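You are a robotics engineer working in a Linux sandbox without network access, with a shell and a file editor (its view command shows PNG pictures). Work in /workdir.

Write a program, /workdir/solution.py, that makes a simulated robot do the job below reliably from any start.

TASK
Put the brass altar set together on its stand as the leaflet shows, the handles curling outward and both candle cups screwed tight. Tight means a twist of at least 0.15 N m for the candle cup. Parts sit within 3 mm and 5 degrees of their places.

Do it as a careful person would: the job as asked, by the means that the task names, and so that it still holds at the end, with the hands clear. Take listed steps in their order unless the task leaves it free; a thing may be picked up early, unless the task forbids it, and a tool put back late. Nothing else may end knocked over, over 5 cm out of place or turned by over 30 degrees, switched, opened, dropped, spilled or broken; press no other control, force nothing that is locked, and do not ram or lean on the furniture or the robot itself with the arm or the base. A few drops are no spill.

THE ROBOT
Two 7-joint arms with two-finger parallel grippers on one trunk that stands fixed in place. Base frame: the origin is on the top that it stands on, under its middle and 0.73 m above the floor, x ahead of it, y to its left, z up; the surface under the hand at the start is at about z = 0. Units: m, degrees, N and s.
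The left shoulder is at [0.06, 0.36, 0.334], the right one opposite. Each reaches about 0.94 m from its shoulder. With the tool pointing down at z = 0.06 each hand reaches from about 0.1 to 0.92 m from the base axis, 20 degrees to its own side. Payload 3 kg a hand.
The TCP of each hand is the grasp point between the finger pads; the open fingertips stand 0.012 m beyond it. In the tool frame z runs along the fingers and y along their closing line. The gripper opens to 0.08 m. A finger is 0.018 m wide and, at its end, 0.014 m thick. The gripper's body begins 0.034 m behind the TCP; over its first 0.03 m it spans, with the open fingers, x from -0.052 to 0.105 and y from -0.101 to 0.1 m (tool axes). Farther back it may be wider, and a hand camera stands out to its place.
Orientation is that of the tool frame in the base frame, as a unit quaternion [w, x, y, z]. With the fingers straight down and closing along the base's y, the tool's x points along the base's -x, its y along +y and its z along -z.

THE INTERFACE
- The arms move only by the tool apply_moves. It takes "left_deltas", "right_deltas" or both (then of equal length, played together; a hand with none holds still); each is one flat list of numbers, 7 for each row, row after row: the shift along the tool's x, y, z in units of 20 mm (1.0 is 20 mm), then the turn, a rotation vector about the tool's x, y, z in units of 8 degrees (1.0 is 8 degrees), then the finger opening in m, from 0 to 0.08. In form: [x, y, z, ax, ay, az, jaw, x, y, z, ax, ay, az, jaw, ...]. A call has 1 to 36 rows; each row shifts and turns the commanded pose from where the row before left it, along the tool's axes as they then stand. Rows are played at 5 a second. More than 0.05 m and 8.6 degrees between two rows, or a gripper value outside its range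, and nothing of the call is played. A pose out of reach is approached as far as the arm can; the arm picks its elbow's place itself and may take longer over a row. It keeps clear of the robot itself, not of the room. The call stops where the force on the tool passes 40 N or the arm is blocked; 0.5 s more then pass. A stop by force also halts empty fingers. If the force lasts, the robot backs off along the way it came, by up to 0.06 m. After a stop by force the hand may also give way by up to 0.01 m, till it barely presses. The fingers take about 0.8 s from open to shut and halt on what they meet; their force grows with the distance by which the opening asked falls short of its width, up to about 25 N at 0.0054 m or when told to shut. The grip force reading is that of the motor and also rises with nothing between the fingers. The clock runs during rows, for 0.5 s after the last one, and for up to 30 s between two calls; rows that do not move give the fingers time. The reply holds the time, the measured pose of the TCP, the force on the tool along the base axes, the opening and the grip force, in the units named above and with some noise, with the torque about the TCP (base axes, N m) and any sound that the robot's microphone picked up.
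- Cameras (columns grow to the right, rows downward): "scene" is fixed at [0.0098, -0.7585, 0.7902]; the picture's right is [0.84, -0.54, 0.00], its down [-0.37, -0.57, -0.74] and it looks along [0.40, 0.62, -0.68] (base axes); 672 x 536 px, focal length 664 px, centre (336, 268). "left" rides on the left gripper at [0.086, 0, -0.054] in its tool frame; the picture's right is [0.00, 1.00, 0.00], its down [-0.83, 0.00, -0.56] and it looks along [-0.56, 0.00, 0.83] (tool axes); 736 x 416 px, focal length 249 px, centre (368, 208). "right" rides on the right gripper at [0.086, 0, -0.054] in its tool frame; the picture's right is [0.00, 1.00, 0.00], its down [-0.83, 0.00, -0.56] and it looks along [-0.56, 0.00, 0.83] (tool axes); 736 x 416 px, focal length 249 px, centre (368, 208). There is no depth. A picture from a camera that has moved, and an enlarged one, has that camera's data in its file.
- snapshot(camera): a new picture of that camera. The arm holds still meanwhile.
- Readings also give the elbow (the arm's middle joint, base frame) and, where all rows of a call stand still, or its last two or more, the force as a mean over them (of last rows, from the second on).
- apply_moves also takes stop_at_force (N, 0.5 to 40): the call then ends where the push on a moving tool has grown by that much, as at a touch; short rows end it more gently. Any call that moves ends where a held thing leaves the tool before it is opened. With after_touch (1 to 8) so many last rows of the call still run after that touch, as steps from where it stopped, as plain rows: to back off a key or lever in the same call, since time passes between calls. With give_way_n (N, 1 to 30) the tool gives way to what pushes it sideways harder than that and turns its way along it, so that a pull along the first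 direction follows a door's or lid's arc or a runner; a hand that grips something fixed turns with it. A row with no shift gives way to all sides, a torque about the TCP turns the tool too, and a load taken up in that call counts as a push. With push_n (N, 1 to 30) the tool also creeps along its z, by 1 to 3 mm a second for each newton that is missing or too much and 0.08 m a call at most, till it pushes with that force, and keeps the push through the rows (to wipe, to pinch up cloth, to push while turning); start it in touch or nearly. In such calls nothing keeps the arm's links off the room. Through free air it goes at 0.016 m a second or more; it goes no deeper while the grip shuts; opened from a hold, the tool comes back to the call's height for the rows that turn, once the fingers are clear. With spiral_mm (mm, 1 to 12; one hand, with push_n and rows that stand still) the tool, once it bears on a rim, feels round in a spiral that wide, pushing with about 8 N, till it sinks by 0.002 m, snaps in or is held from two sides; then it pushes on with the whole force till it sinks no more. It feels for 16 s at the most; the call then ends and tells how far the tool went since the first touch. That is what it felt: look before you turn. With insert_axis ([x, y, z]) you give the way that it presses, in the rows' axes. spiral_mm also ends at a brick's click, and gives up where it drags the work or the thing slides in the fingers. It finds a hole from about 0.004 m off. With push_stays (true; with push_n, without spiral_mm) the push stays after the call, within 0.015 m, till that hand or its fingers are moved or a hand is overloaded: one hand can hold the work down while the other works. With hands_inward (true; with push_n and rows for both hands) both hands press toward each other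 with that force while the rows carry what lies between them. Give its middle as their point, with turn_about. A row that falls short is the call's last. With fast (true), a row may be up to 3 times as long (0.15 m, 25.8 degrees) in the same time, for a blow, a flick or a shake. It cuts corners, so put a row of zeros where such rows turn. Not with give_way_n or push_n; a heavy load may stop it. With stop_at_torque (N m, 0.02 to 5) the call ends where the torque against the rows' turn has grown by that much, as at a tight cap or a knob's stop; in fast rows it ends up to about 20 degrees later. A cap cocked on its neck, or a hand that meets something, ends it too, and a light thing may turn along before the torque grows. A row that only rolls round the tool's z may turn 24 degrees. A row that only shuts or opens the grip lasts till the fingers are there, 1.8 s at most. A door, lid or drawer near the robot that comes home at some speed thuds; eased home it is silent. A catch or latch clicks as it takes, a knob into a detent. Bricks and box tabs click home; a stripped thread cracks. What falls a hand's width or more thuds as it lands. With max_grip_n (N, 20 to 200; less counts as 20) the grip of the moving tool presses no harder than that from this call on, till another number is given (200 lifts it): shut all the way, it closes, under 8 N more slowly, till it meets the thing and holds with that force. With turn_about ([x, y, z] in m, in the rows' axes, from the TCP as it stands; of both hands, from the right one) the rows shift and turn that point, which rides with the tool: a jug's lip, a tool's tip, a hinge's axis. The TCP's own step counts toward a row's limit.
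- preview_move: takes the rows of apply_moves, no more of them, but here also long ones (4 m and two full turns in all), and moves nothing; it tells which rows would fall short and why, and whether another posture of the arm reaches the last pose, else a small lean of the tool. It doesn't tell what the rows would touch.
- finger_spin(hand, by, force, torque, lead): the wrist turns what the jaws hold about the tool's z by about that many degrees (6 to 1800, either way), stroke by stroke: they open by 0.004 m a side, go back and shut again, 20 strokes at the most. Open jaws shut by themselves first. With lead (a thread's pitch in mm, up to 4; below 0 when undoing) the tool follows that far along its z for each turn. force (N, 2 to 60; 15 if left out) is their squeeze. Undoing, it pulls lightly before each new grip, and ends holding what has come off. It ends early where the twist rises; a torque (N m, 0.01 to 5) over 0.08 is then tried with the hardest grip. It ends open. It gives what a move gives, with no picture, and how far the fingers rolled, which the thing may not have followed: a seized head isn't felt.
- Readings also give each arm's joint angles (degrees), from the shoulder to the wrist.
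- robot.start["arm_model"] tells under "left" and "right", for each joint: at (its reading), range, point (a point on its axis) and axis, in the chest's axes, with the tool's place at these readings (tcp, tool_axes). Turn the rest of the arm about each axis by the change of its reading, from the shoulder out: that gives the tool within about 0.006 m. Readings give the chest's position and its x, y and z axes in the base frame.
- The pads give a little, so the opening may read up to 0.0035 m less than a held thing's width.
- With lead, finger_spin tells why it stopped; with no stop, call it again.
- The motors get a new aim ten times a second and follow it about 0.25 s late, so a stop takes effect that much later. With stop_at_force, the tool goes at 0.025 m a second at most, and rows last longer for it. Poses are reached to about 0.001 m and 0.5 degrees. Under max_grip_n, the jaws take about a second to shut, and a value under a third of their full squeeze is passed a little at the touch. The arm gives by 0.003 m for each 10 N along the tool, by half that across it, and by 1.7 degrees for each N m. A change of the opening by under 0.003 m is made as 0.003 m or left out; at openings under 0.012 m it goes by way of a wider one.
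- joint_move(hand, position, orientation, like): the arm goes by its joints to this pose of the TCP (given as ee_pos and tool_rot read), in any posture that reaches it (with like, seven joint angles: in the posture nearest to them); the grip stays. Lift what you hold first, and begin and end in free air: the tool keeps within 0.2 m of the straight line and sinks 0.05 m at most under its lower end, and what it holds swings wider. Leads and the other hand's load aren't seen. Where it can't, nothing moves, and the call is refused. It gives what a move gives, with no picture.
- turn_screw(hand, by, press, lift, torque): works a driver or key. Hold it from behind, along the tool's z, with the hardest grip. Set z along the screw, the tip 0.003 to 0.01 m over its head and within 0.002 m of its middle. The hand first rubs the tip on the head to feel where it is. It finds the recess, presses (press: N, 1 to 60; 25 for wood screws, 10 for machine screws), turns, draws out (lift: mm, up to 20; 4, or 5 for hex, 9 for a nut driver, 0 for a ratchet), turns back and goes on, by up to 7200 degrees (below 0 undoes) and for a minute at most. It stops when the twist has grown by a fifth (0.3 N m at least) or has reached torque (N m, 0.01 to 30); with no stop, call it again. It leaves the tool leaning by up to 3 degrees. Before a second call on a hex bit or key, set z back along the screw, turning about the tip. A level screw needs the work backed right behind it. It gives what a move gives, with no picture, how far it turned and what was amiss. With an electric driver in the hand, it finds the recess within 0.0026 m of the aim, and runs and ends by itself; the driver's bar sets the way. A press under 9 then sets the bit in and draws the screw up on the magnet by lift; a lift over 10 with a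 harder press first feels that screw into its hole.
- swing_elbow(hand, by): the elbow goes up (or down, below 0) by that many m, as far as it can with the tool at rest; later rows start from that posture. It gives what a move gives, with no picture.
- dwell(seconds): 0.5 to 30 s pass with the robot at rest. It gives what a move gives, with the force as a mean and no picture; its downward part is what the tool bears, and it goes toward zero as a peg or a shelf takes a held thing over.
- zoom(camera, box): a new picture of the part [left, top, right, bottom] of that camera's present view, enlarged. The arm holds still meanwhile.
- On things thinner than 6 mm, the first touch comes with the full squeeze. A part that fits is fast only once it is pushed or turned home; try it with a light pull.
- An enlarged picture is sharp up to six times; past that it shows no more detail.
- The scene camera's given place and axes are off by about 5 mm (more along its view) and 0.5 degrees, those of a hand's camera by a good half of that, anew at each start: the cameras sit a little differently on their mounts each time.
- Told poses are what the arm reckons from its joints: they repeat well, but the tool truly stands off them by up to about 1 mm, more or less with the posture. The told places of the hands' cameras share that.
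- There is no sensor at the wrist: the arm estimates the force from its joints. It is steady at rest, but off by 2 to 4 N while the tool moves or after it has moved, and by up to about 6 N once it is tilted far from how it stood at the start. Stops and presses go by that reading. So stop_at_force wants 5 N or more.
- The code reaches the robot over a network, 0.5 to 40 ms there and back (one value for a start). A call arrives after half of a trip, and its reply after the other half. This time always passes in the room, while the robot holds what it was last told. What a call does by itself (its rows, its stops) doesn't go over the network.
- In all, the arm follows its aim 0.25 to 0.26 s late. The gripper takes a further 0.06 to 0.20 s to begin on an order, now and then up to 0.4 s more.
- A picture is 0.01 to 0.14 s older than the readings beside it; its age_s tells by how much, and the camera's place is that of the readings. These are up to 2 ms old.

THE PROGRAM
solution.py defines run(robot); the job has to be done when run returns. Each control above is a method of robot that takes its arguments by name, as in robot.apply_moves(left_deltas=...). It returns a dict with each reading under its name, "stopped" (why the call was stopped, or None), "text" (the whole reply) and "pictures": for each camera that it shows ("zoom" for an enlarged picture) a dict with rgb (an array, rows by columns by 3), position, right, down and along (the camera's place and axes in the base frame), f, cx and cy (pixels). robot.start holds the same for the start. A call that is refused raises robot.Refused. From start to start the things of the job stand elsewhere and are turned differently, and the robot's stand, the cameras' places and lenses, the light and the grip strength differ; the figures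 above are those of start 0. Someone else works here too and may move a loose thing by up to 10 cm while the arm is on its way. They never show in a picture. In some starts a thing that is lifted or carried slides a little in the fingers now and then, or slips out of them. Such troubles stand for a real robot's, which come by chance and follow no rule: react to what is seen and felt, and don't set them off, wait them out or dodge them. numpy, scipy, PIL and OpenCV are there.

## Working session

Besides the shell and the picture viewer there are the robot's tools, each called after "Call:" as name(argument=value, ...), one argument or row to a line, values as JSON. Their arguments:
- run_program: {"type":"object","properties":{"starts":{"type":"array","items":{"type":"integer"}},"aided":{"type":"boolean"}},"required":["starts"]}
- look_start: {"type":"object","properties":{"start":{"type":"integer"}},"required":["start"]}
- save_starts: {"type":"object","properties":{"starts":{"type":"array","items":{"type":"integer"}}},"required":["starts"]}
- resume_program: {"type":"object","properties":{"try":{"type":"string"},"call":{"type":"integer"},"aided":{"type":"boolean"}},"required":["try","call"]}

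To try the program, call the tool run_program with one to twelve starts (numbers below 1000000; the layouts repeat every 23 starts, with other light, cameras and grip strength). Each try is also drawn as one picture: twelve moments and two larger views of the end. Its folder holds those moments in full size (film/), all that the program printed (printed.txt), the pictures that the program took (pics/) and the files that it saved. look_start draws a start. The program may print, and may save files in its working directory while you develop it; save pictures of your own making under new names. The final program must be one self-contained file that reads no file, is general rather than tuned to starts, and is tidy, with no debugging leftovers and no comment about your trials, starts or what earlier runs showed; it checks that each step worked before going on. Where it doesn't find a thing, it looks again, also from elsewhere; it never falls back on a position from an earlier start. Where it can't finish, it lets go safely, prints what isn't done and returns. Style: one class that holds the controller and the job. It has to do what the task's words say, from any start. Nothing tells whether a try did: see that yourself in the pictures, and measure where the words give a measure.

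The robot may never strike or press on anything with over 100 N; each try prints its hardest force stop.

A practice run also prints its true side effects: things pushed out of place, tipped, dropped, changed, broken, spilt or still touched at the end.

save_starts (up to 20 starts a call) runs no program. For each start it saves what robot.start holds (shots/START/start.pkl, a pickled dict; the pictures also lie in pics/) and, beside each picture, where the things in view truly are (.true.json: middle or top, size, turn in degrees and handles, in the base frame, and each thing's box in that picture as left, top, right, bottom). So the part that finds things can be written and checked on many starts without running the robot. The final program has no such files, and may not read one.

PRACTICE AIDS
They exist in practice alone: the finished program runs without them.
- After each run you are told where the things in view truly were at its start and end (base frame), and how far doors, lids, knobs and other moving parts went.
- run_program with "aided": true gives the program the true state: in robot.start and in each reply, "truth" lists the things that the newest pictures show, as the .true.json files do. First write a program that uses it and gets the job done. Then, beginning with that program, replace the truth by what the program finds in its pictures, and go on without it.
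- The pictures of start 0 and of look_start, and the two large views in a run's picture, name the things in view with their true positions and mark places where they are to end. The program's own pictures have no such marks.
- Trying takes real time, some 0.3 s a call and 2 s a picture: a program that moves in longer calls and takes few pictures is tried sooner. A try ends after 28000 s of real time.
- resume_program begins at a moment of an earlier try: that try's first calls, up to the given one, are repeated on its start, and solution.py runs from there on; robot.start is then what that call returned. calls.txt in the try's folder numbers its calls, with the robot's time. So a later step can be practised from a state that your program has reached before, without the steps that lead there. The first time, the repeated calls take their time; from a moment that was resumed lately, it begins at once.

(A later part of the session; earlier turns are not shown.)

```bash
cd /workdir && cat src/30_arm.py
```

```text
class AltarSet:
    """The controller of the two arms and the job that they do."""

    def __init__(self, robot):
        self.robot = robot
        self.state = robot.start
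        self.jaw = {hand: OPEN for hand in HANDS}
        self.offsets = {hand: [] for hand in HANDS}
        self.mount = {hand: MOUNT.copy() for hand in HANDS}
        self.load = {hand: None for hand in HANDS}
        self.rng = np.random.default_rng(0)
        self.things = []
        self.board = self.leaflet = self.stand = None
        self.working = None
        self.arms = {}
        for hand in HANDS:
            model = robot.start["arm_model"][hand]
            chest = np.array(robot.start["chest position"])
            tool = shift(chest + model["tcp"])
            tool[:3, :3] = Rotation.from_matrix(np.transpose(model["tool_axes"])).as_matrix()
            self.arms[hand] = dict(at=np.array(model["at"]), limits=np.array(model["range"]).T, tool=tool,
                                   points=chest + model["point"], axes=unit(model["axis"]))

    def add(self, kind, pose):
        """Notes a thing. While a hand holds it, its grip is its pose in that hand's tool frame; once it sits on
        the stand, its side is 1 for the left, -1 for the right or 0."""
        thing = dict(kind=kind, pose=pose, hand=None, grip=None, side=None, holder=None)
        self.things.append(thing)
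        if kind in HOLDERS and lean(pose) < 15:
            thing["holder"] = self.add(HOLDERS[kind], pose)
        return thing

    def forget(self, thing):
        self.things = self.others(thing, thing["holder"])

    def others(self, *things):
        return [other for other in self.things if not any(other is thing for thing in things)]

    @staticmethod
    def middle(thing):
        return carry(thing["pose"], SOLIDS[thing["kind"]]["middle"][None])[0]

    # ------------------------------------------------------------ kinematics

    def forward(self, hand, joints):
        """Tool poses, joint points and joint axes for a stack of postures."""
        arm = self.arms[hand]
        angles = np.radians(np.atleast_2d(joints) - arm["at"])
        pose = np.tile(np.eye(4), (len(angles), 1, 1))
        link = pose.copy()
        points, axes = np.zeros((2, len(angles), 7, 3))
        for i, (point, axis) in enumerate(zip(arm["points"], arm["axes"])):
            points[:, i] = pose[:, :3, :3] @ point + pose[:, :3, 3]
            axes[:, i] = pose[:, :3, :3] @ axis
            cross = np.cross(np.eye(3), axis)
            angle = angles[:, i, None, None]
            link[:, :3, :3] = np.eye(3) + np.sin(angle) * cross + (1 - np.cos(angle)) * (cross @ cross)
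            link[:, :3, 3] = point - link[:, :3, :3] @ point
            pose = pose @ link
        return pose @ arm["tool"], points, axes

    def solve(self, hand, goals, joints, relax=0.0, rounds=30):
        """Postures near the given ones that reach the goals, and which of them do."""
        low, high = self.arms[hand]["limits"]
        joints = np.array(joints, float)
        for i in range(rounds + 1):
            tool, points, axes = self.forward(hand, joints)
            spin = Rotation.from_matrix(goals[:, :3, :3] @ np.swapaxes(tool[:, :3, :3], 1, 2)).as_rotvec()
            error = np.c_[goals[:, :3, 3] - tool[:, :3, 3], 0.3 * spin]
            if i == rounds:
                return joints, np.linalg.norm(error, axis=1) < 5e-4
            across = np.concatenate([np.cross(axes, tool[:, None, :3, 3] - points), 0.3 * axes], 2)
            jacobian = np.swapaxes(across, 1, 2)
            wish = np.zeros_like(joints)
            if relax and i < rounds - 6:
                wish = np.clip(low + 30 - joints, 0, 30) - np.clip(joints - high + 30, 0, 30)
                wish[:, [2, 4]] -= joints[:, [2, 4]] * (0.25, 0.1)
                wish = np.radians(relax * wish)
            rest = error - (jacobian @ wish[..., None])[..., 0]
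            step = wish + (across @ np.linalg.solve(jacobian @ across + 2e-4 * np.eye(6), rest[..., None]))[..., 0]
            step /= np.maximum(1, np.abs(step).max(1, keepdims=True) / 0.45)
            joints = np.clip(joints + np.degrees(step), low + 2, high - 2)

    def strain(self, hand, joints):
        """How awkward postures are: near a limit, folded, stretched or with the elbow far to the side."""
        low, high = self.arms[hand]["limits"]
        room = np.minimum(joints - low, high - joints)
        cost = (np.clip(1 - room / 25, 0, 1) ** 2).sum(-1) * 3 + np.clip((45 - joints[..., 3]) / 20, 0, 5) ** 2
        cost += (joints[..., 2] / 100) ** 2 + (joints[..., 4] / 150) ** 2
        return np.where(room.min(-1) < 5, np.inf, cost)

    def postures(self, hand, goals):
        """Several postures for each goal, with the number of the goal that each belongs to."""
        arm = self.arms[hand]
        low, high = arm["limits"]
        offset = goals[:, :3, 3] - 0.2 * goals[:, :3, 2] - arm["points"][0]
        bearing = np.degrees(np.arctan2(offset[:, 1], offset[:, 0])) * arm["axes"][0, 2]
        seeds = np.array([(0, 0, 0, 135, 0, 45, 0), (45, 10, -45, 135, 60, 60, 0), (-45, 10, 45, 135, -60, 60, 0),
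                          (45, 10, -45, 135, -60, 60, 0), (-45, 10, 45, 135, 60, 60, 0)], float)
        index = np.repeat(np.arange(len(goals)), len(seeds))
        joints = np.tile(seeds, (len(goals), 1))
        joints[:, 0] += bearing[index]
        for _ in range(2):
            tool, _, axes = self.forward(hand, joints)
            rest = np.swapaxes(tool[:, :3, :3], 1, 2) @ goals[index, :3, :3]
            roll = np.degrees(np.arctan2(rest[:, 1, 0] - rest[:, 0, 1], rest[:, 0, 0] + rest[:, 1, 1]))
            start = (low[6] + high[6]) / 2 - 180
            joints[:, 6] = (joints[:, 6] + roll * np.sign((axes[:, 6] * tool[:, :3, 2]).sum(1)) - start) % 360 + start
            joints, reached = self.solve(hand, goals[index], joints, relax=0.5, rounds=16)
        keep = reached & np.isfinite(self.strain(hand, joints))
        return index[keep], joints[keep]

    # ------------------------------------------------------------ clearance

    def arm_balls(self, hand, joints):
        """Centres and radii of balls that fill the arm from the shoulder to the wrist, and the tool poses."""
        tool, points, axes = self.forward(hand, joints)
        shoulder, upper, elbow, wrist = (points[:, i] for i in (1, 2, 3, 5))
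        forearm = axes[:, 4] * ((wrist - elbow) * axes[:, 4]).sum(1, keepdims=True)
        balls = [(shoulder + t * (upper - shoulder), 0.07) for t in (0, 0.3, 0.6, 0.85)]
        balls += [(elbow + s * axes[:, 3], 0.065) for s in (-0.055, 0.055)]
        balls += [(wrist - t * forearm, 0.062) for t in (0.8, 0.6)]
        balls += [(wrist - 0.35 * forearm + s * axes[:, 5], 0.045) for s in (-0.06, 0.06)]
        balls += [(wrist + s * axes[:, 5], 0.06) for s in (-0.075, 0, 0.075)]
        return np.stack([b[0] for b in balls], 1), np.array([b[1] for b in balls]), tool

    def gaps(self, centres, radii, without=()):
        """The least gap, up to 0.04, between each set of balls and the table with the things on it."""
        flat = centres.reshape(-1, 3)
        sizes = np.broadcast_to(radii, centres.shape[:-1]).ravel()
        gap = np.minimum(flat[:, 2] - sizes, 0.04)
        low, high = flat.min(0) - sizes.max() - 0.04, flat.max(0) + sizes.max() + 0.04
        for thing in self.others(*without):
            pose, solid = thing["pose"], SOLIDS[thing["kind"]]
            middle, extent = self.middle(thing), np.abs(pose[:3, :3]) @ solid["half"]
            if thing["hand"] or (middle - extent > high).any() or (middle + extent < low).any():
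                continue
            local = (flat - pose[:3, 3]) @ pose[:3, :3]
            near = np.flatnonzero((np.abs(local - solid["middle"]) - solid["half"]).max(1) - sizes < gap)
            if len(near):
                gap[near] = np.minimum(gap[near], outside(thing["kind"], local[near]) - sizes[near])
        return gap.reshape(centres.shape[:-1]).min(-1)

    def link_gaps(self, hand, joints, alone=False):
        """The least gap between the arm and the room, itself, both columns and, unless alone, the other arm."""
        centres, radii, tool = self.arm_balls(hand, joints)
        gap = self.gaps(centres[:, 2:], radii[2:])
        own = hand_balls(OPEN)
        own = own[(own[:, 3] > 0.015) | (np.arange(len(own)) % 7 == 0)]
        ends = np.concatenate([centres[:, 8:], carry(tool, own[:, :3])], 1)
        end_radii = np.r_[radii[8:], own[:, 3]]
        other = HANDS[hand == "left"]
        mine, my_radii = np.concatenate([centres[:, 4:8], ends], 1), np.r_[radii[4:8], end_radii]
        for arm, balls, sizes, shoulder in ((hand, ends, end_radii, 0.1), (other, mine, my_radii, 0.15)):
            offset = balls - self.arms[arm]["points"][1]
            gap = np.minimum(gap, (np.linalg.norm(offset, axis=-1) - sizes).min(1) - shoulder)
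            offset[..., 2] = np.maximum(offset[..., 2], 0)
            gap = np.minimum(gap, (np.linalg.norm(offset, axis=-1) - sizes).min(1) - 0.098)
        upper = np.linalg.norm(ends[:, 5:, None] - centres[:, None, 1:4], axis=-1).min(2) - end_radii[5:] - 0.065
        gap = np.minimum(gap, upper.min(1))
        if alone:
            return gap
        theirs, their_radii, their_tool = self.arm_balls(other, self.joints(other))
        theirs = np.r_[theirs[0], carry(their_tool[0], np.array([(0, 0, -0.05), (0, 0, -0.17)]))]
        their_radii = np.r_[their_radii, 0.125, 0.1] + 0.015
        between = np.linalg.norm(mine[:, :, None] - theirs, axis=-1) - their_radii - my_radii[:, None]
        return np.minimum(gap, between.min((1, 2)))

    def free_gaps(self, hand, joints):
        """The least gap of the whole arm, the hand and what it holds."""
        balls = hand_balls(self.jaw[hand])
        if self.load[hand] is not None:
            skin = carry(self.load[hand]["grip"], SOLIDS[self.load[hand]["kind"]]["skin"])
            balls = np.r_[balls, np.c_[skin, np.zeros(len(skin))]]
        tool = self.forward(hand, joints)[0]
        return np.minimum(self.gaps(carry(tool, balls[:, :3]), balls[:, 3]), self.link_gaps(hand, joints))

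    # ------------------------------------------------------------ moving

    def call(self, control, **arguments):
        reply = getattr(self.robot, control)(**arguments)
        if "left_ee_pos" in reply:
            self.state = reply
        return reply

    def joints(self, hand):
        return np.array(self.state[hand + "_joint angles"])

    def width(self, hand):
        return self.state[hand + "_grip_width"]

    def force(self, hand):
        return np.array(self.state[hand + "_force"])

    def tool(self, hand):
        pose = shift(self.state[hand + "_ee_pos"])
        pose[:3, :3] = Rotation.from_quat(np.roll(self.state[hand + "_tool_rot"], -1)).as_matrix()
        return pose

    def play(self, hand, rows, **options):
        """Plays rows of (shift, rotation vector in radians) in the tool's axes; tells why they stopped."""
        for first in range(0, len(rows), 36):
            flat = [float(v) for row in rows[first:first + 36]
                    for v in (*(row[:3] / 0.02), *(np.degrees(row[3:]) / 8), self.jaw[hand])]
            stopped = self.call("apply_moves", **{hand + "_deltas": flat}, **options)["stopped"]
            if stopped:
                return stopped
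        return None

    def slide(self, hand, goal, stride=0.02, start=None, rest=0, **options):
        """Moves the tool along a straight line."""
        move = inverse(self.tool(hand) if start is None else start) @ goal
        spin = Rotation.from_matrix(move[:3, :3]).as_rotvec()
        count = int(max(np.linalg.norm(move[:3, 3]) / stride, np.linalg.norm(spin) / 0.11)) + 1
        rows = [np.r_[Rotation.from_rotvec(-spin * i / count).apply(move[:3, 3]), spin] / count for i in range(count)]
        return self.play(hand, rows + [np.zeros(6)] * rest, **options)

    def set_jaw(self, hand, opening, **options):
        self.jaw[hand] = float(np.clip(opening, 0, OPEN))
        self.play(hand, [np.zeros(6)], **options)
        return self.width(hand)

    def route(self, hand, goal):
        """Postures that lead from the present one to the goal with nothing in the way, or None."""
        start = self.joints(hand)
        ends = self.free_gaps(hand, np.array([start, goal]))

        def clear(*stations):
            path = np.concatenate([np.linspace(a, b, int(np.abs(b - a).max() / 2.5) + 2)
                                   for a, b in zip(stations, stations[1:])])
            need = np.full(len(path), 0.025)
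            for end, gap in zip((start, goal), ends):
                need = np.minimum(need, min(gap, 0.025) - 0.003 + 0.0012 * np.abs(path - end).max(1))
            return all((self.free_gaps(hand, path[i::4]) >= need[i::4]).all() for i in range(min(4, len(path))))

        if clear(start, goal):
            return [goal]
        low, high = self.arms[hand]["limits"]
        pair = np.array([start, goal])
        for rise in (0.05, 0.1, 0.17, 0.25):
            above, reached = self.solve(hand, shift(0, 0, rise) @ self.forward(hand, pair)[0], pair, relax=0.2)
            for stations in ([above[0]], [above[1]], list(above)):
                if reached.all() and clear(start, *stations, goal):
                    return stations + [goal]
        for attempt in range(120):
            via = np.where(self.rng.random(7) < 0.5, pair.mean(0), pair[self.rng.integers(2)])
            via = np.clip(via + self.rng.normal(0, 10 + attempt / 4, 7) - (0, 15, 0, 15, 0, 0, 0), low + 8, high - 8)
            if self.free_gaps(hand, via)[0] > 0.03 and clear(start, via, goal):
                return [via, goal]
        return None

    def travel(self, hand, goal):
        """Takes the arm to a posture through free air; tells whether it got there."""
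        stations = self.route(hand, goal)
        if stations is None:
            return False
        for station in stations:
            start = self.joints(hand)
            count = int((np.abs(station - start) / (35, 30, 35, 30, 45, 45, 90)).max()) + 1
            for joints in np.linspace(start, station, count + 1)[1:]:
                pose = self.forward(hand, joints)[0][0]
                try:
                    reply = self.call("joint_move", hand=hand, position=pose[:3, 3].tolist(),
                                      orientation=np.roll(Rotation.from_matrix(pose[:3, :3]).as_quat(), 1).tolist(),
                                      like=joints.tolist())
                except self.robot.Refused as refusal:
                    self.note("travel refused:", refusal)
                    return False
                if reply["stopped"]:
                    self.note("travel stopped:", reply["stopped"])
                    return False
        return True

    def reach(self, hand, goals, costs=None, margin=0.02):
        """Goes to the easiest of some tool poses in free air; gives its number or None."""
        goals = np.array(goals)
        index, joints = self.postures(hand, goals)
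        if not len(index):
            return None
        cost = self.strain(hand, joints) + np.abs(joints - self.joints(hand)).sum(1) / 300
        cost += 0 if costs is None else np.asarray(costs)[index]
        cost[self.free_gaps(hand, joints) < margin] = np.inf
        for i in np.argsort(cost)[:4]:
            if np.isfinite(cost[i]) and self.travel(hand, joints[i]):
                return index[i]
        return None

    def work_with(self, hand):
        """Parks the other arm; tells whether it is out of the way."""
        other = HANDS[hand == "left"]
        side = 1 if other == "left" else -1
        rests = [shift(0.27, side * 0.62, height) @ turn(Z, side * 50) @ DOWN for height in (0.5, 0.56)]
        if min(apart(self.tool(other), rest)[0] for rest in rests) > 0.02 and self.reach(other, rests, (0, 1)) is None:
            return False
        self.working = hand
        return True
```

```bash
cd /workdir && cat src/40_see.py
```

```text
    # ------------------------------------------------------------ seeing

    def view_of(self, hand, picture):
        """A picture with its camera's pose, its colour measures and the balls of the robot that may hide things."""
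        told = shift(picture["position"])
        told[:3, :3] = Rotation.from_matrix(np.c_[picture["right"], picture["down"], picture["along"]]).as_matrix()
        tool = told @ inverse(MOUNT)
        self.offsets[hand].append(tool[:3, 3] - self.state[hand + "_ee_pos"])
        tool[:3, 3] -= np.median(self.offsets[hand], 0)
        rgb = cv2.GaussianBlur(picture["rgb"].astype(np.float32), (0, 0), 0.7)
        logs = np.log(rgb + 6)
        balls = []
        for arm in HANDS:
            own = hand_balls(self.width(arm))
            centres, radii, _ = self.arm_balls(arm, self.joints(arm))
            own[:, :3] = carry(self.tool(arm), own[:, :3])
            balls += [own[:FINGER_BALLS]] if arm == hand else [own]
            balls += [np.c_[centres[0], radii + 0.015][:8 if arm == hand else None]]
        return dict(hand=hand, tool=tool, pose=tool @ self.mount[hand], f=picture["f"], balls=np.concatenate(balls),
                    centre=np.array([picture["cx"], picture["cy"]]) - 0.5, rgb=rgb, yellow=logs[..., 1] - logs[..., 2],
                    red=0.6 * (logs[..., 0] - logs[..., 1]), gold=(rgb[..., 1] - rgb[..., 2]) / 75)

    @staticmethod
    def project(view, points):
        """The pixels and the depths of points."""
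        local = (points - view["pose"][:3, 3]) @ view["pose"][:3, :3]
        depth = np.maximum(local[..., 2], 0.01)
        return np.clip(view["f"] * local[..., :2] / depth[..., None] + view["centre"], -2e4, 2e4), depth

    @staticmethod
    def sample(image, pixels, outside=0.0):
        pixels = pixels.astype(np.float32)
        return cv2.remap(image, pixels[..., 0], pixels[..., 1], cv2.INTER_LINEAR, borderValue=(outside,) * 3)

    def paint(self, view, kind, pose, mask=None):
        """Adds a part's silhouette to a mask."""
        mask = np.zeros(view["red"].shape, np.uint8) if mask is None else mask
        for piece in SHAPES[kind]:
            pixels, depth = self.project(view, carry(pose, piece))
            if depth.min() > 0.01:
                cv2.fillConvexPoly(mask, cv2.convexHull(np.round(pixels * 8).astype(np.int32)), 255, shift=3)
        return mask

    def cover(self, view, others, depth):
        """The mask of what a view can't tell about a part at some depth: other parts, and the robot in front."""
        mask = np.zeros(view["red"].shape, np.uint8)
        for other in others:
            if other["kind"] not in SCENERY:
                self.paint(view, other["kind"], view["tool"] @ other["grip"] if other["hand"] else other["pose"], mask)
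        pixels, depths = self.project(view, view["balls"][:, :3])
        for pixel, distance, radius in zip(pixels, depths, view["balls"][:, 3]):
            if radius + 0.01 < distance < depth + radius + 0.02:
                size = view["f"] * (radius + 0.0015) / distance
                cv2.circle(mask, np.round(pixel).astype(int).tolist(), int(size), 255, -1)
        return mask

    def prepare(self, views, thing):
        """Views with what hides a thing in them; for a held thing they stand in the tool frame."""
        prepared = []
        for view in views:
            frame = inverse(view["tool"]) if thing["hand"] else np.eye(4)
            place = view["tool"][:3, 3] if thing["hand"] else self.middle(thing)
            hidden = self.cover(view, self.others(thing), self.project(view, place)[1])
            prepared.append(dict(view, hidden=hidden, pose=frame @ view["pose"]))
        return prepared

    def outline(self, view, kind, pose):
        """Points of a part (in its own frame) on its visible outline, and the outline's normals in the picture."""
        points, normals = [], []
        spacing = max(2.5, 0.0008 * view["f"] / self.project(view, pose[:3, 3])[1])
        for piece in SHAPES[kind]:
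            pixels = self.project(view, carry(pose, piece))[0]
            hull = cv2.convexHull(pixels.astype(np.float32), returnPoints=False)[:, 0]
            after = np.roll(hull, -1)
            edges = pixels[after] - pixels[hull]
            lengths = np.linalg.norm(edges, axis=1) + 1e-9
            ends = np.cumsum(lengths)
            marks = np.arange(spacing / 2, min(ends[-1], 6000), spacing)
            i = np.searchsorted(ends, marks)
            rest = ((ends[i] - marks) / lengths[i])[:, None]
            points.append(piece[hull[i]] * rest + piece[after[i]] * (1 - rest))
            normals.append(edges[i, ::-1] * (1, -1) / lengths[i, None])
        points, normals = np.concatenate(points), np.concatenate(normals)
        if not len(points):
            return points, normals
        across = self.project(view, carry(pose, points))[0][:, None] + normals[:, None] * np.array([[-3], [2], [4]])
        keep = self.sample(view["hidden"], across, 255).max(1) < 64
        keep &= self.sample(self.paint(view, kind, pose), across[:, 1:]).max(1) < 128
        return points[keep], normals[keep]

    def edges(self, view, kind, pixels, normals, reach):
        """How far along each normal the part's colour ends, in pixels, and how clear that edge is (0 to 1)."""
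        stride = max(1.0, reach / 8)
        marks = np.arange(-11, 12) * stride
        tint = self.sample(view[{"candle": "red", "stand": "gold"}.get(kind, "yellow")],
                           pixels[:, None] + normals[:, None] * marks[:, None], np.nan)
        tint = np.clip(tint, 0.15, 0.75)
        drop = np.nan_to_num(ndimage.correlate1d(tint, np.array([1, 1, 1, 0, -1, -1, -1]) / 3, axis=1)[:, 3:-3])
        marks = marks[3:-3]
        best = (drop * np.exp(-0.5 * (marks / (1.5 * reach)) ** 2)).argmax(1)
        clear = np.clip(drop[np.arange(len(best)), best] / 0.12 - 0.6, 0, 1)
        offsets = marks[best]
        if stride == 1:
            near = offsets[:, None] + np.arange(-3.5, 4, 0.5)
            colours = self.sample(view["rgb"], pixels[:, None] + normals[:, None] * near[..., None])
            change = colours[:, :-2] - colours[:, 2:]
            change = np.maximum((change * (colours[:, 1] - colours[:, -2])[:, None]).sum(2), 0)
            weights = np.maximum(change - 0.5 * change.max(1, keepdims=True), 0) + 1e-9
            offsets = (weights * near[:, 1:-1]).sum(1) / weights.sum(1)
        return offsets, clear

    def residuals(self, view, kind, pose, pivot, width):
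        """For each outline point: how it answers to a step of the part and of the camera, its distance from the
        edge that is found within some width, how clear that edge is, and how exact it can be."""
        points, normals = self.outline(view, kind, pose)
        if len(points) < 3:
            return np.zeros((0, 15))
        points = carry(pose, points)
        pixels, depth = self.project(view, points)
        pixel_size = depth / view["f"]
        offsets, clear = self.edges(view, kind, pixels, normals, max(3, width / pixel_size.mean()))
        local = np.c_[normals, -(normals * (pixels - view["centre"])).sum(1) / view["f"]]
        push = local @ view["pose"][:3, :3].T
        return np.c_[push, np.cross(points - pivot, push), -local, np.cross(local, carry(inverse(view["pose"]), points)),
                     offsets * pixel_size, clear, np.maximum(0.0002, 0.6 * pixel_size)]

    def fit(self, kind, pose, views, doubt, pivot=None, reach=0.005, calibrate=False):
        """Moves a part till its outline lies on the edges in prepared views.

        The doubt is the spread of its pose along (m) and about (degrees) the axes, about a pivot. Each of several
        views may stand a little off its told place. The result has the pose, the match (the share of the outline
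        that lies on an edge), the count of outline points and, when calibrating, the step of the camera's mount.
        """
        views = [dict(view) for view in views]
        pivot = carry(pose, SOLIDS[kind]["middle"][None])[0] if pivot is None else np.array(pivot, float)
        prior = np.diag(np.r_[doubt[:3], np.radians(doubt[3:]), [0.004] * 3 + [0.01] * 3 if calibrate else [1e-7] * 6,
                              [3e-4 if len(views) > 1 else 1e-7] * (3 * len(views))] ** -2.0)
        total = np.zeros(len(prior))
        for width in (*np.geomspace(reach, 0.0008, 6), 0.0008):
            found = [self.residuals(view, kind, pose, pivot, width) for view in views]
            owners = np.repeat(np.eye(len(views)), [len(part) for part in found], 0)
            found = np.concatenate(found)
            if len(found) < 10:
                return dict(pose=pose, match=0.0, count=0, mount=np.eye(4))
            rows = np.c_[found[:, :12], -(owners[:, :, None] * found[:, None, :3]).reshape(len(found), -1)]
            errors, clear, scales = found[:, 12:].T
            step = np.zeros(len(prior))
            for slack in (1.0, 0.5, 0.3, 0.25, 0.25):
                misses = (errors - rows @ step) / np.maximum(scales, slack * width)
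                weights = clear / (1 + misses ** 2) ** 2 / (4 * scales + width / 2) ** 2
                step = np.linalg.solve(prior + rows.T @ (rows * weights[:, None]),
                                       rows.T @ (weights * errors) - prior @ total)
            total += step
            pose = about(pivot, nudge(step)) @ pose
            pivot = pivot + step[:3]
            for view, offset in zip(views, step[12:].reshape(-1, 3)):
                view["pose"] = shift(offset) @ view["pose"] @ nudge(step[6:12])
        good = (clear > 0.3) & (np.abs(errors - rows @ step) < 0.0002 + 1.5 * scales)
        return dict(pose=pose, match=good.mean(), count=len(good), mount=nudge(total[6:12]))

    def photo(self, hand, points=None, margin=0.015):
        """A view from the hand's camera, enlarged to take in some points with a margin around them."""
        full = self.robot.start["pictures"][hand]
        size = np.array(full["rgb"].shape[1::-1])
        zoom = 1.0
        if points is not None:
            pixels, depth = self.project(dict(pose=self.tool(hand) @ self.mount[hand], f=full["f"], centre=size / 2),
                                         np.array(points))
            border = full["f"] * margin / depth[:, None]
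            low, high = np.clip((pixels - border).min(0), 0, size), np.clip((pixels + border).max(0), 0, size)
            zoom = min(5.5, (size / (high - low + 1)).min())
        if zoom < 1.1:
            return self.view_of(hand, self.call("snapshot", camera=hand)["pictures"][hand])
        half = size / zoom / 2
        middle = np.clip((low + high) / 2, half, size - half)
        box = np.r_[middle - half, middle + half].round().astype(int).tolist()
        return self.view_of(hand, self.call("zoom", camera=hand, box=box)["pictures"]["zoom"])

    @staticmethod
    def aim(point, bearing, dip, distance, roll=0):
        """The tool pose that makes its camera look at a point along a bearing, dipping below the level."""
        camera = shift(point) @ turn(Z, bearing + 90) @ turn(X, 90 + dip) @ shift(0, 0, -distance) @ turn(Z, roll)
        return camera @ inverse(MOUNT)
```

```bash
cd /workdir && cat src/50_find.py
```

```text
    # ------------------------------------------------------------ finding things

    @staticmethod
    def grid(centre, half, step):
        """Points of a level grid about a centre; its rows run along y and its columns along x."""
        xs, ys = (step * np.arange(-round(h / step), round(h / step) + 1) for h in half)
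        return centre + np.stack(np.broadcast_arrays(xs[None], ys[:, None], 0.0), -1)

    def flatten(self, view, image, grid, hidden):
        """An image laid onto a grid, and where on the grid it is not hidden."""
        pixels = self.project(view, grid)[0]
        return self.sample(image, pixels), self.sample(hidden, pixels, 255) < 64

    def find_board(self, views):
        """The pose of the felt board, whose origin is the stand's usual place on it, or None."""
        grid = self.grid((0.4, 0, BOARD), (0.35, 0.8), 0.002)
        votes = np.zeros((2, *grid.shape[:2]))
        for view in views:
            felt, seen = self.flatten(view, (view["red"] < -0.08).astype(np.float32), grid, self.cover(view, [], 1.0))
            votes += felt * seen, seen
        felt = ndimage.binary_opening(votes[0] > 0.5 * votes[1] + 0.01, iterations=2)
        labels, count = ndimage.label(felt)
        if not count:
            return None
        points = grid[labels == 1 + np.bincount(labels[felt] - 1).argmax()][:, :2]
        centre, size, angle = cv2.minAreaRect(points.astype(np.float32))
        if np.abs(np.sort(size) - (0.309, 0.86)).max() > 0.025:
            return None
        return shift(*centre, BOARD) @ turn(Z, (angle + 45) % 90 - 45) @ shift(-0.0345, 0, 0)

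    def find_leaflet(self, views):
        """The pose of the leaflet that leans behind the board, from the bright edges of its face."""
        usual = self.board @ shift(0.305, 0, -BOARD)
        face = self.grid((0.15, 0, 0), (0.08, 0.36), 0.002)
        steps = np.zeros(len(face))
        for view in views:
            light, seen = self.flatten(view, np.log(view["rgb"][..., 2] + 20), carry(usual @ FACE, face),
                                       self.cover(view, [], 1.0))
            step = ndimage.correlate1d(np.where(seen, light, np.nan), [-1, -1, -1, 0, 1, 1, 1], axis=0)
            steps += np.nan_to_num(step).sum(1)
        width = round(0.42 / 0.002)
        offset = face[(steps[:-width] - steps[width:]).argmax(), 0, 1] + 0.21
        return usual @ shift(0, offset, 0)

    @staticmethod
    def colour(view, kind):
        """How much each pixel looks like a part of this kind, from 0 to 1."""
        if kind == "candle":
            return np.clip((view["red"] - 0.33) / 0.15, 0, 1)
        return np.clip((view["yellow"] - 0.002 * np.maximum(view["rgb"][..., 2] - 70, 0) - 0.27) / 0.2, 0, 1)

    @staticmethod
    def hits(view, frame, low, high):
        """The mask of the pixels that look at a rectangle in the x-y plane of a frame."""
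        camera = inverse(frame) @ view["pose"]
        rows, columns = np.indices(view["red"].shape, np.float32)
        rays = np.dstack([columns - view["centre"][0], rows - view["centre"][1], np.full_like(rows, view["f"])])
        rays = rays @ camera[:3, :3].T
        reach = -camera[2, 3] / (rays[..., 2:] + 1e-9)
        points = camera[:2, 3] + rays[..., :2] * reach
        return ((points > low) & (points < high) & (reach > 0)).all(2)

    def blind(self, view, known):
        """The mask of where a view can't show a loose part: off the table, at known things and behind the robot."""
        mask = self.cover(view, known, 1.0)
        mask[~self.hits(view, self.board @ shift(0, 0, -BOARD), *TABLE)] = 255
        mask[self.hits(view, self.leaflet["pose"] @ FACE, (0, -0.21), (0.31, 0.21))] = 255
        return cv2.dilate(mask, np.ones((5, 5), np.uint8))

    def spots(self, views, kinds):
        """Points on the table at which the views agree on the colour of these kinds, the largest patch first."""
        level = self.grid((0.08, 0, 0), (0.31, 0.59), 0.003)
        grid = carry(self.board, np.array([level + z * Z for z in (-0.008, 0.003, 0.015, 0.03, 0.045)]))
        votes = np.zeros((2, *grid.shape[:3]))
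        for view in views:
            tint = cv2.dilate(np.max([self.colour(view, kind) for kind in kinds], 0), np.ones((3, 3), np.uint8))
            tint, seen = self.flatten(view, tint, grid.reshape(-1, *level.shape[1:]), view["blind"])
            votes += np.reshape([tint * seen, seen], votes.shape)
        filled = (votes[0] > 0.75 * votes[1]) & (votes[1] > 1.5)
        labels, count = ndimage.label(filled.any(0), np.ones((3, 3)))
        patches = sorted((grid[filled & (labels == i + 1)] for i in range(count)), key=len, reverse=True)
        return [patch.mean(0) for patch in patches if len(patch) > 12]

    def best_views(self, views, point, most=5):
        """The sharpest views of a point that look at it from different sides."""
        rated = []
        for view in views:
            pixels, depth = self.project(view, self.grid(point, (0.02, 0.02), 0.01))
            clear = (self.sample(view["blind"], pixels, 255) < 64).mean()
            if clear > 0.5:
                rated.append((depth.mean() / view["f"] / clear, unit(view["pose"][:3, 3] - point), view))
        chosen = []
        for _, side, view in sorted(rated, key=lambda entry: entry[0]):
            if side[2] > 0.4 and all(side @ other < 0.965 for other, _ in chosen):
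                chosen.append((side, view))
        return [view for _, view in chosen[:most]]

    def guesses(self, kind, turns, point, views, reach):
        """For each way to turn a part: how well its silhouette suits the views near a point, and at which pose."""
        step, solid = 0.0015, SOLIDS[kind]
        half = round((1.3 * np.linalg.norm(solid["half"]) + 0.012) / step)
        span = round(reach / step)
        levels = {}
        found = []
        for turned in turns:
            centred = turned @ shift(-solid["middle"])
            height = round(BOARD - lowest(kind, centred) + (PROFILES[kind][0][1] / 1000 if kind == "stand" else 0), 3)
            centre = np.r_[point[:2], height]
            if height not in levels:
                grid = self.grid(centre, [(half + span) * step] * 2, step)
                flats = [self.flatten(view, self.colour(view, kind), grid, view["blind"]) for view in views]
                levels[height] = [((2 * tint - 1) * seen).astype(np.float32) for tint, seen in flats]
            scores = np.zeros((3, 2 * span + 1, 2 * span + 1))
            for view, flat in zip(views, levels[height]):
                eye = view["pose"][:3, 3] - centre
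                shadow = np.zeros((2 * half + 1,) * 2, np.uint8)
                for piece in SHAPES[kind]:
                    corners = carry(centred, piece[::2] if len(piece) > 8 else piece)
                    cast = eye[:2] + (corners[:, :2] - eye[:2]) * eye[2] / np.maximum(eye[2] - corners[:, 2:], 0.02)
                    cv2.fillConvexPoly(shadow, cv2.convexHull((8 * (cast / step + half)).astype(np.int32)), 1, shift=3)
                score = cv2.matchTemplate(flat, shadow.astype(np.float32), cv2.TM_CCORR) * unit(eye)[2]
                for i, drop in enumerate((0, BOARD, -PLINTH)):
                    scores[i] += ndimage.shift(score, -eye[1::-1] * drop / eye[2] / step, order=0)
            i, row, column = np.unravel_index(scores.argmax(), scores.shape)
            place = centre + (step * (column - span), step * (row - span), (0, -BOARD, PLINTH)[i])
            found.append((scores.max(), kind, shift(place) @ centred))
        return sorted(found, key=lambda guess: -guess[0])

    def filling(self, kind, pose, views):
        """The area of a part's silhouettes that has its colour, and the area that should have it, in m2."""
        areas = np.zeros(2)
        for view in views:
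            inside = (self.paint(view, kind, pose) > 0) & (view["blind"] == 0)
            pixel_size = self.project(view, pose[:3, 3])[1] / view["f"]
            areas += np.array([self.colour(view, kind)[inside].sum(), inside.sum()]) * pixel_size ** 2
        return areas

    def identify(self, kinds, point, views, reach=0.035):
        """The part that best explains what the views show at a point, with the measures of its fit."""
        guesses = []
        for kind in kinds:
            found = self.guesses(kind, attitudes(kind), point, views, reach)
            if kind == "censer":
                turned = shift(-found[0][2][:3, 3]) @ found[0][2]
                found = self.guesses(kind, [turned @ turn(Z, roll) for roll in range(0, 360, 10)], point, views, reach)
            guesses += found[:4]
        guesses.sort(key=lambda guess: -guess[0])
        fits = []
        self.tried = []
        for score, kind, pose in guesses[:6]:
            if not fits or score > 0.7 * guesses[0][0]:
                prepared = self.prepare(views, dict(kind=kind, pose=pose, hand=None))
                found = self.fit(kind, pose, prepared, (0.004, 0.004, 0.004, 15, 15, 15), reach=0.004)
                found = self.fit(kind, found["pose"], prepared, (0.003, 0.003, 0.003, 10, 10, 10), reach=0.002)
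                filled, whole = self.filling(kind, found["pose"], views)
                fits.append(dict(found, kind=kind, fill=filled / (whole + 1e-9), gain=2 * filled - whole))
                self.tried.append("%s%.0f %.0f/%.0f/%.2f" % (kind, lean(found["pose"]), score, fits[-1]["gain"] * 1e6 / 2.25, found["match"]))
        return max(fits, key=lambda found: found["gain"] * (1 + found["match"]))

    def visit(self, hand, point, bearing, dip, distance):
        """Brings a camera to look at a point about so; tells whether it got there."""
        ways = [(turned, steeper, farther, roll) for turned in (0, 20, -20, 40, -40) for steeper in (0, 12)
                for farther in (0, 0.06) for roll in (0, 180)]
        goals = [self.aim(point, bearing + turned, min(90, dip + steeper), distance + farther, roll)
                 for turned, steeper, farther, roll in ways]
        return self.work_with(hand) and self.reach(hand, goals, np.abs(ways) @ (0.015, 0.03, 6, 0)) is not None

    def close_views(self, point, size, dips=(88, 52, 52), hands=None):
        """Enlarged views of a point from several sides."""
        views = []
        hands = hands or sorted(HANDS, key=lambda hand: np.linalg.norm(self.arms[hand]["points"][0] - point)
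                                - 0.35 * (hand == self.working))
        for hand in hands:
            first = heading(point - self.arms[hand]["points"][0]) + self.rng.uniform(-15, 15)
            for bearing, dip in zip(first + np.array([0, 55, -55, 180, 120, -120]), 2 * tuple(dips)):
                if len(views) < len(dips) and self.visit(hand, point, bearing, dip, 0.24):
                    views.append(self.photo(hand, [point], size))
        return views

    def find_room(self):
        """Finds the board from high above, and so what stands around it."""
        self.add("mast", np.eye(4))
        unknown = self.add("unknown", shift(0.35, 0, 0.3))
        for hand in HANDS:
            self.slide(hand, shift(0, 0, max(0.02, 0.42 - self.tool(hand)[2, 3])) @ self.tool(hand), stride=0.04)
        views = []
        for x, dip in ((0.38, 88), (0.3, 70), (0.48, 70)):
            for hand, y in (("left", 0.08), ("left", 0.42), ("right", -0.08), ("right", -0.42)):
                if self.visit(hand, (x, y, 0), 0, dip, 0.46):
                    views.append(self.photo(hand))
            self.board = self.find_board(views)
            if self.board is not None:
                self.add("board", self.board)
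                self.add("furniture", self.board)
                self.leaflet = self.add("leaflet", self.find_leaflet(views))
                unknown["pose"] = self.board @ shift(-0.05, 0, 0.15)
                return views
        return None

    def find_stand(self, views):
        """The pose of the stand near the board's middle, or None."""
        point = self.board[:3, 3] + 0.04 * Z
        for view in views:
            view["blind"] = self.blind(view, [])
        views = self.best_views(views, point)
        found = self.identify(["stand"], point, views, reach=0.12) if views else None
        return tidy("stand", found["pose"]) if found and found["fill"] > 0.6 else None

    def calibrate(self, hand):
        """Measures how a camera sits on its hand from views of the stand; gives the wide views taken meanwhile."""
        wide, close = [], []
        for bearing, dip in ((0, 88), (180, 55), (0, 50), (90, 55), (-90, 55)):
            if self.visit(hand, self.stand["pose"][:3, 3] + 0.04 * Z, bearing, dip, 0.28):
                wide.append(self.photo(hand))
                close.append(self.photo(hand, self.skin(self.stand), 0.03))
        found = self.fit("stand", self.stand["pose"], self.prepare(close, self.stand), (0.01, 0.01, 0.003, 0.3, 0.3, 3),
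                         reach=0.006, calibrate=True)
        self.note("calibrated", hand, len(close), "%.2f" % found["match"], found["pose"][:3, 3], found["mount"][:3, 3] * 1000)
        if len(close) < 3 or found["match"] < 0.65:
            return None
        self.mount[hand] = self.mount[hand] @ found["mount"]
        self.move_stand(tidy("stand", found["pose"]) @ inverse(self.stand["pose"]))
        return wide

    def side_views(self, hand, turned=0):
        """Wide views of the table on a hand's side of the stand."""
        side = 1 if hand == "left" else -1
        point = carry(self.board, np.array([(0.08, side * 0.36, 0.02)]))[0]
        return [self.photo(hand) for bearing, dip in ((0, 88), (0, 55), (side * 90, 55), (180, 60))
                if self.visit(hand, point, bearing + turned, dip, 0.32)]

    def survey(self):
        """Finds the board, the stand and the parts; tells whether the first two were found."""
        views = self.find_room()
        if views is None:
            return False
        for hand in ("right", "left"):
            for attempt in range(3):
                if attempt or self.stand is None:
                    self.relocate_stand(views if not attempt else None)
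                wide = self.calibrate(hand) if self.stand else None
                if wide:
                    break
            else:
                return False
            views += wide + self.side_views(hand)
        self.things = [thing for thing in self.things if thing["kind"] != "unknown"]
        self.take_stock(views)
        return True

    def move_stand(self, move):
        """Moves the stand and all that sits on it in the robot's picture of the room."""
        for thing in (self.stand, self.stand["holder"], *(thing for thing in self.things if thing["side"] is not None)):
            thing["pose"] = move @ thing["pose"]

    def relocate_stand(self, views=None):
        """Finds the stand, from new views unless some are given."""
        point = self.board[:3, 3] + 0.04 * Z
        views = views or [self.photo(self.working) for bearing, dip in ((0, 88), (0, 60), (180, 65))
                          if self.visit(self.working, point, bearing + self.rng.uniform(-30, 30), dip, 0.4)]
        pose = self.find_stand(views)
        if pose is not None and self.stand is None:
            self.stand = self.add("stand", pose)
        elif pose is not None:
            self.move_stand(pose @ inverse(self.stand["pose"]))

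    def missing(self):
        return [kind for kind, count in PARTS.items() if sum(thing["kind"] == kind for thing in self.things) < count]

    def take_stock(self, views):
        """Notes the missing parts that wide views show, and looks more closely at those that aren't clear."""
        for view in views:
            view.update(pose=view["tool"] @ self.mount[view["hand"]])
            view.update(blind=self.blind(view, self.things))
        doubtful = []
        for family in (["candle"], [kind for kind in PARTS if kind != "candle"]):
            kinds = [kind for kind in family if kind in self.missing()]
            for point in self.spots(views, kinds) if kinds else []:
                chosen = self.best_views(views, point)
                if chosen and all(outside(thing["kind"], carry(inverse(thing["pose"]), point[None]))[0] > 0.003
                                  for thing in self.things if thing["kind"] in PARTS):
                    found = self.identify(kinds, point, chosen)
                    self.note("spot", point.round(3), found["kind"], "%.2f %.2f" % (found["match"], found["fill"]), len(chosen), *self.tried[:3])
                    thing = self.add(found["kind"], tidy(found["kind"], found["pose"]))
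                    if found["match"] < 0.45 or len(chosen) < 3:
                        doubtful.append(thing)
        for thing in doubtful:
            self.inspect(thing)
        for kind, count in PARTS.items():
            if sum(thing["kind"] == kind for thing in self.things) > count:
                for thing in self.loose(kind):
                    self.inspect(thing)

    def loose(self, *kinds):
        return [thing for thing in self.things if thing["kind"] in kinds and thing["side"] is None and not thing["hand"]]

    def search(self):
        """Looks over the table for the parts that are missing, again and from elsewhere if need be."""
        for turned in (0, 45, -45):
            views = []
            for hand in sorted(HANDS, key=lambda hand: hand != self.working):
                if self.missing():
                    views += [self.photo(hand) for bearing, dip in ((0, 88), (0, 60), (180, 60))
                              if self.visit(hand, self.board[:3, 3] + 0.05 * X, bearing + turned, dip, 0.38)]
                    views += self.side_views(hand, turned)
                    self.audit(views)
                    self.take_stock(views)

    def audit(self, views):
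        """Forgets the loose parts that views show to be gone from their places; tells whether there were any."""
        gone = []
        views = [dict(view, blind=self.blind(view, [thing for thing in self.things if thing["kind"] in ("block", "ring")
                                                    or thing["side"] is not None or thing["hand"]])) for view in views]
        for thing in self.loose(*PARTS):
            filled, whole = self.filling(thing["kind"], thing["pose"], self.best_views(views, self.middle(thing), 3))
            if whole > 1.5e-4 and filled < 0.5 * whole:
                self.note("gone", thing["kind"], self.middle(thing), filled / whole)
                gone.append(thing)
                self.forget(thing)
        return bool(gone)

    def inspect(self, thing):
        """Looks closely at a loose part and notes it anew; gives it, or None where no part is clearly seen there."""
        point = self.middle(thing)
        views = self.close_views(point, 0.1 if thing["kind"] == "censer" else 0.07)
        self.forget(thing)
        for view in views:
            view["blind"] = self.blind(view, self.things)
        kinds = ["candle"] if thing["kind"] == "candle" else [kind for kind in PARTS if kind != "candle"]
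        kinds = [kind for kind in kinds if sum(other["kind"] == kind and other["side"] is not None
                                               for other in self.things) < PARTS[kind]]
        found = self.identify(kinds, point, views) if len(views) > 1 else None
        self.note("inspect", thing["kind"], point.round(3), len(views), *((found["kind"], "%.2f %.2f" % (found["match"], found["fill"]), found["pose"][:3, 3], "lean %.1f" % lean(found["pose"]), *self.tried[:3]) if found else ()))
        if found is None or found["match"] < 0.45 or found["fill"] < 0.65:
            return None
        return self.add(found["kind"], tidy(found["kind"], found["pose"]))
```

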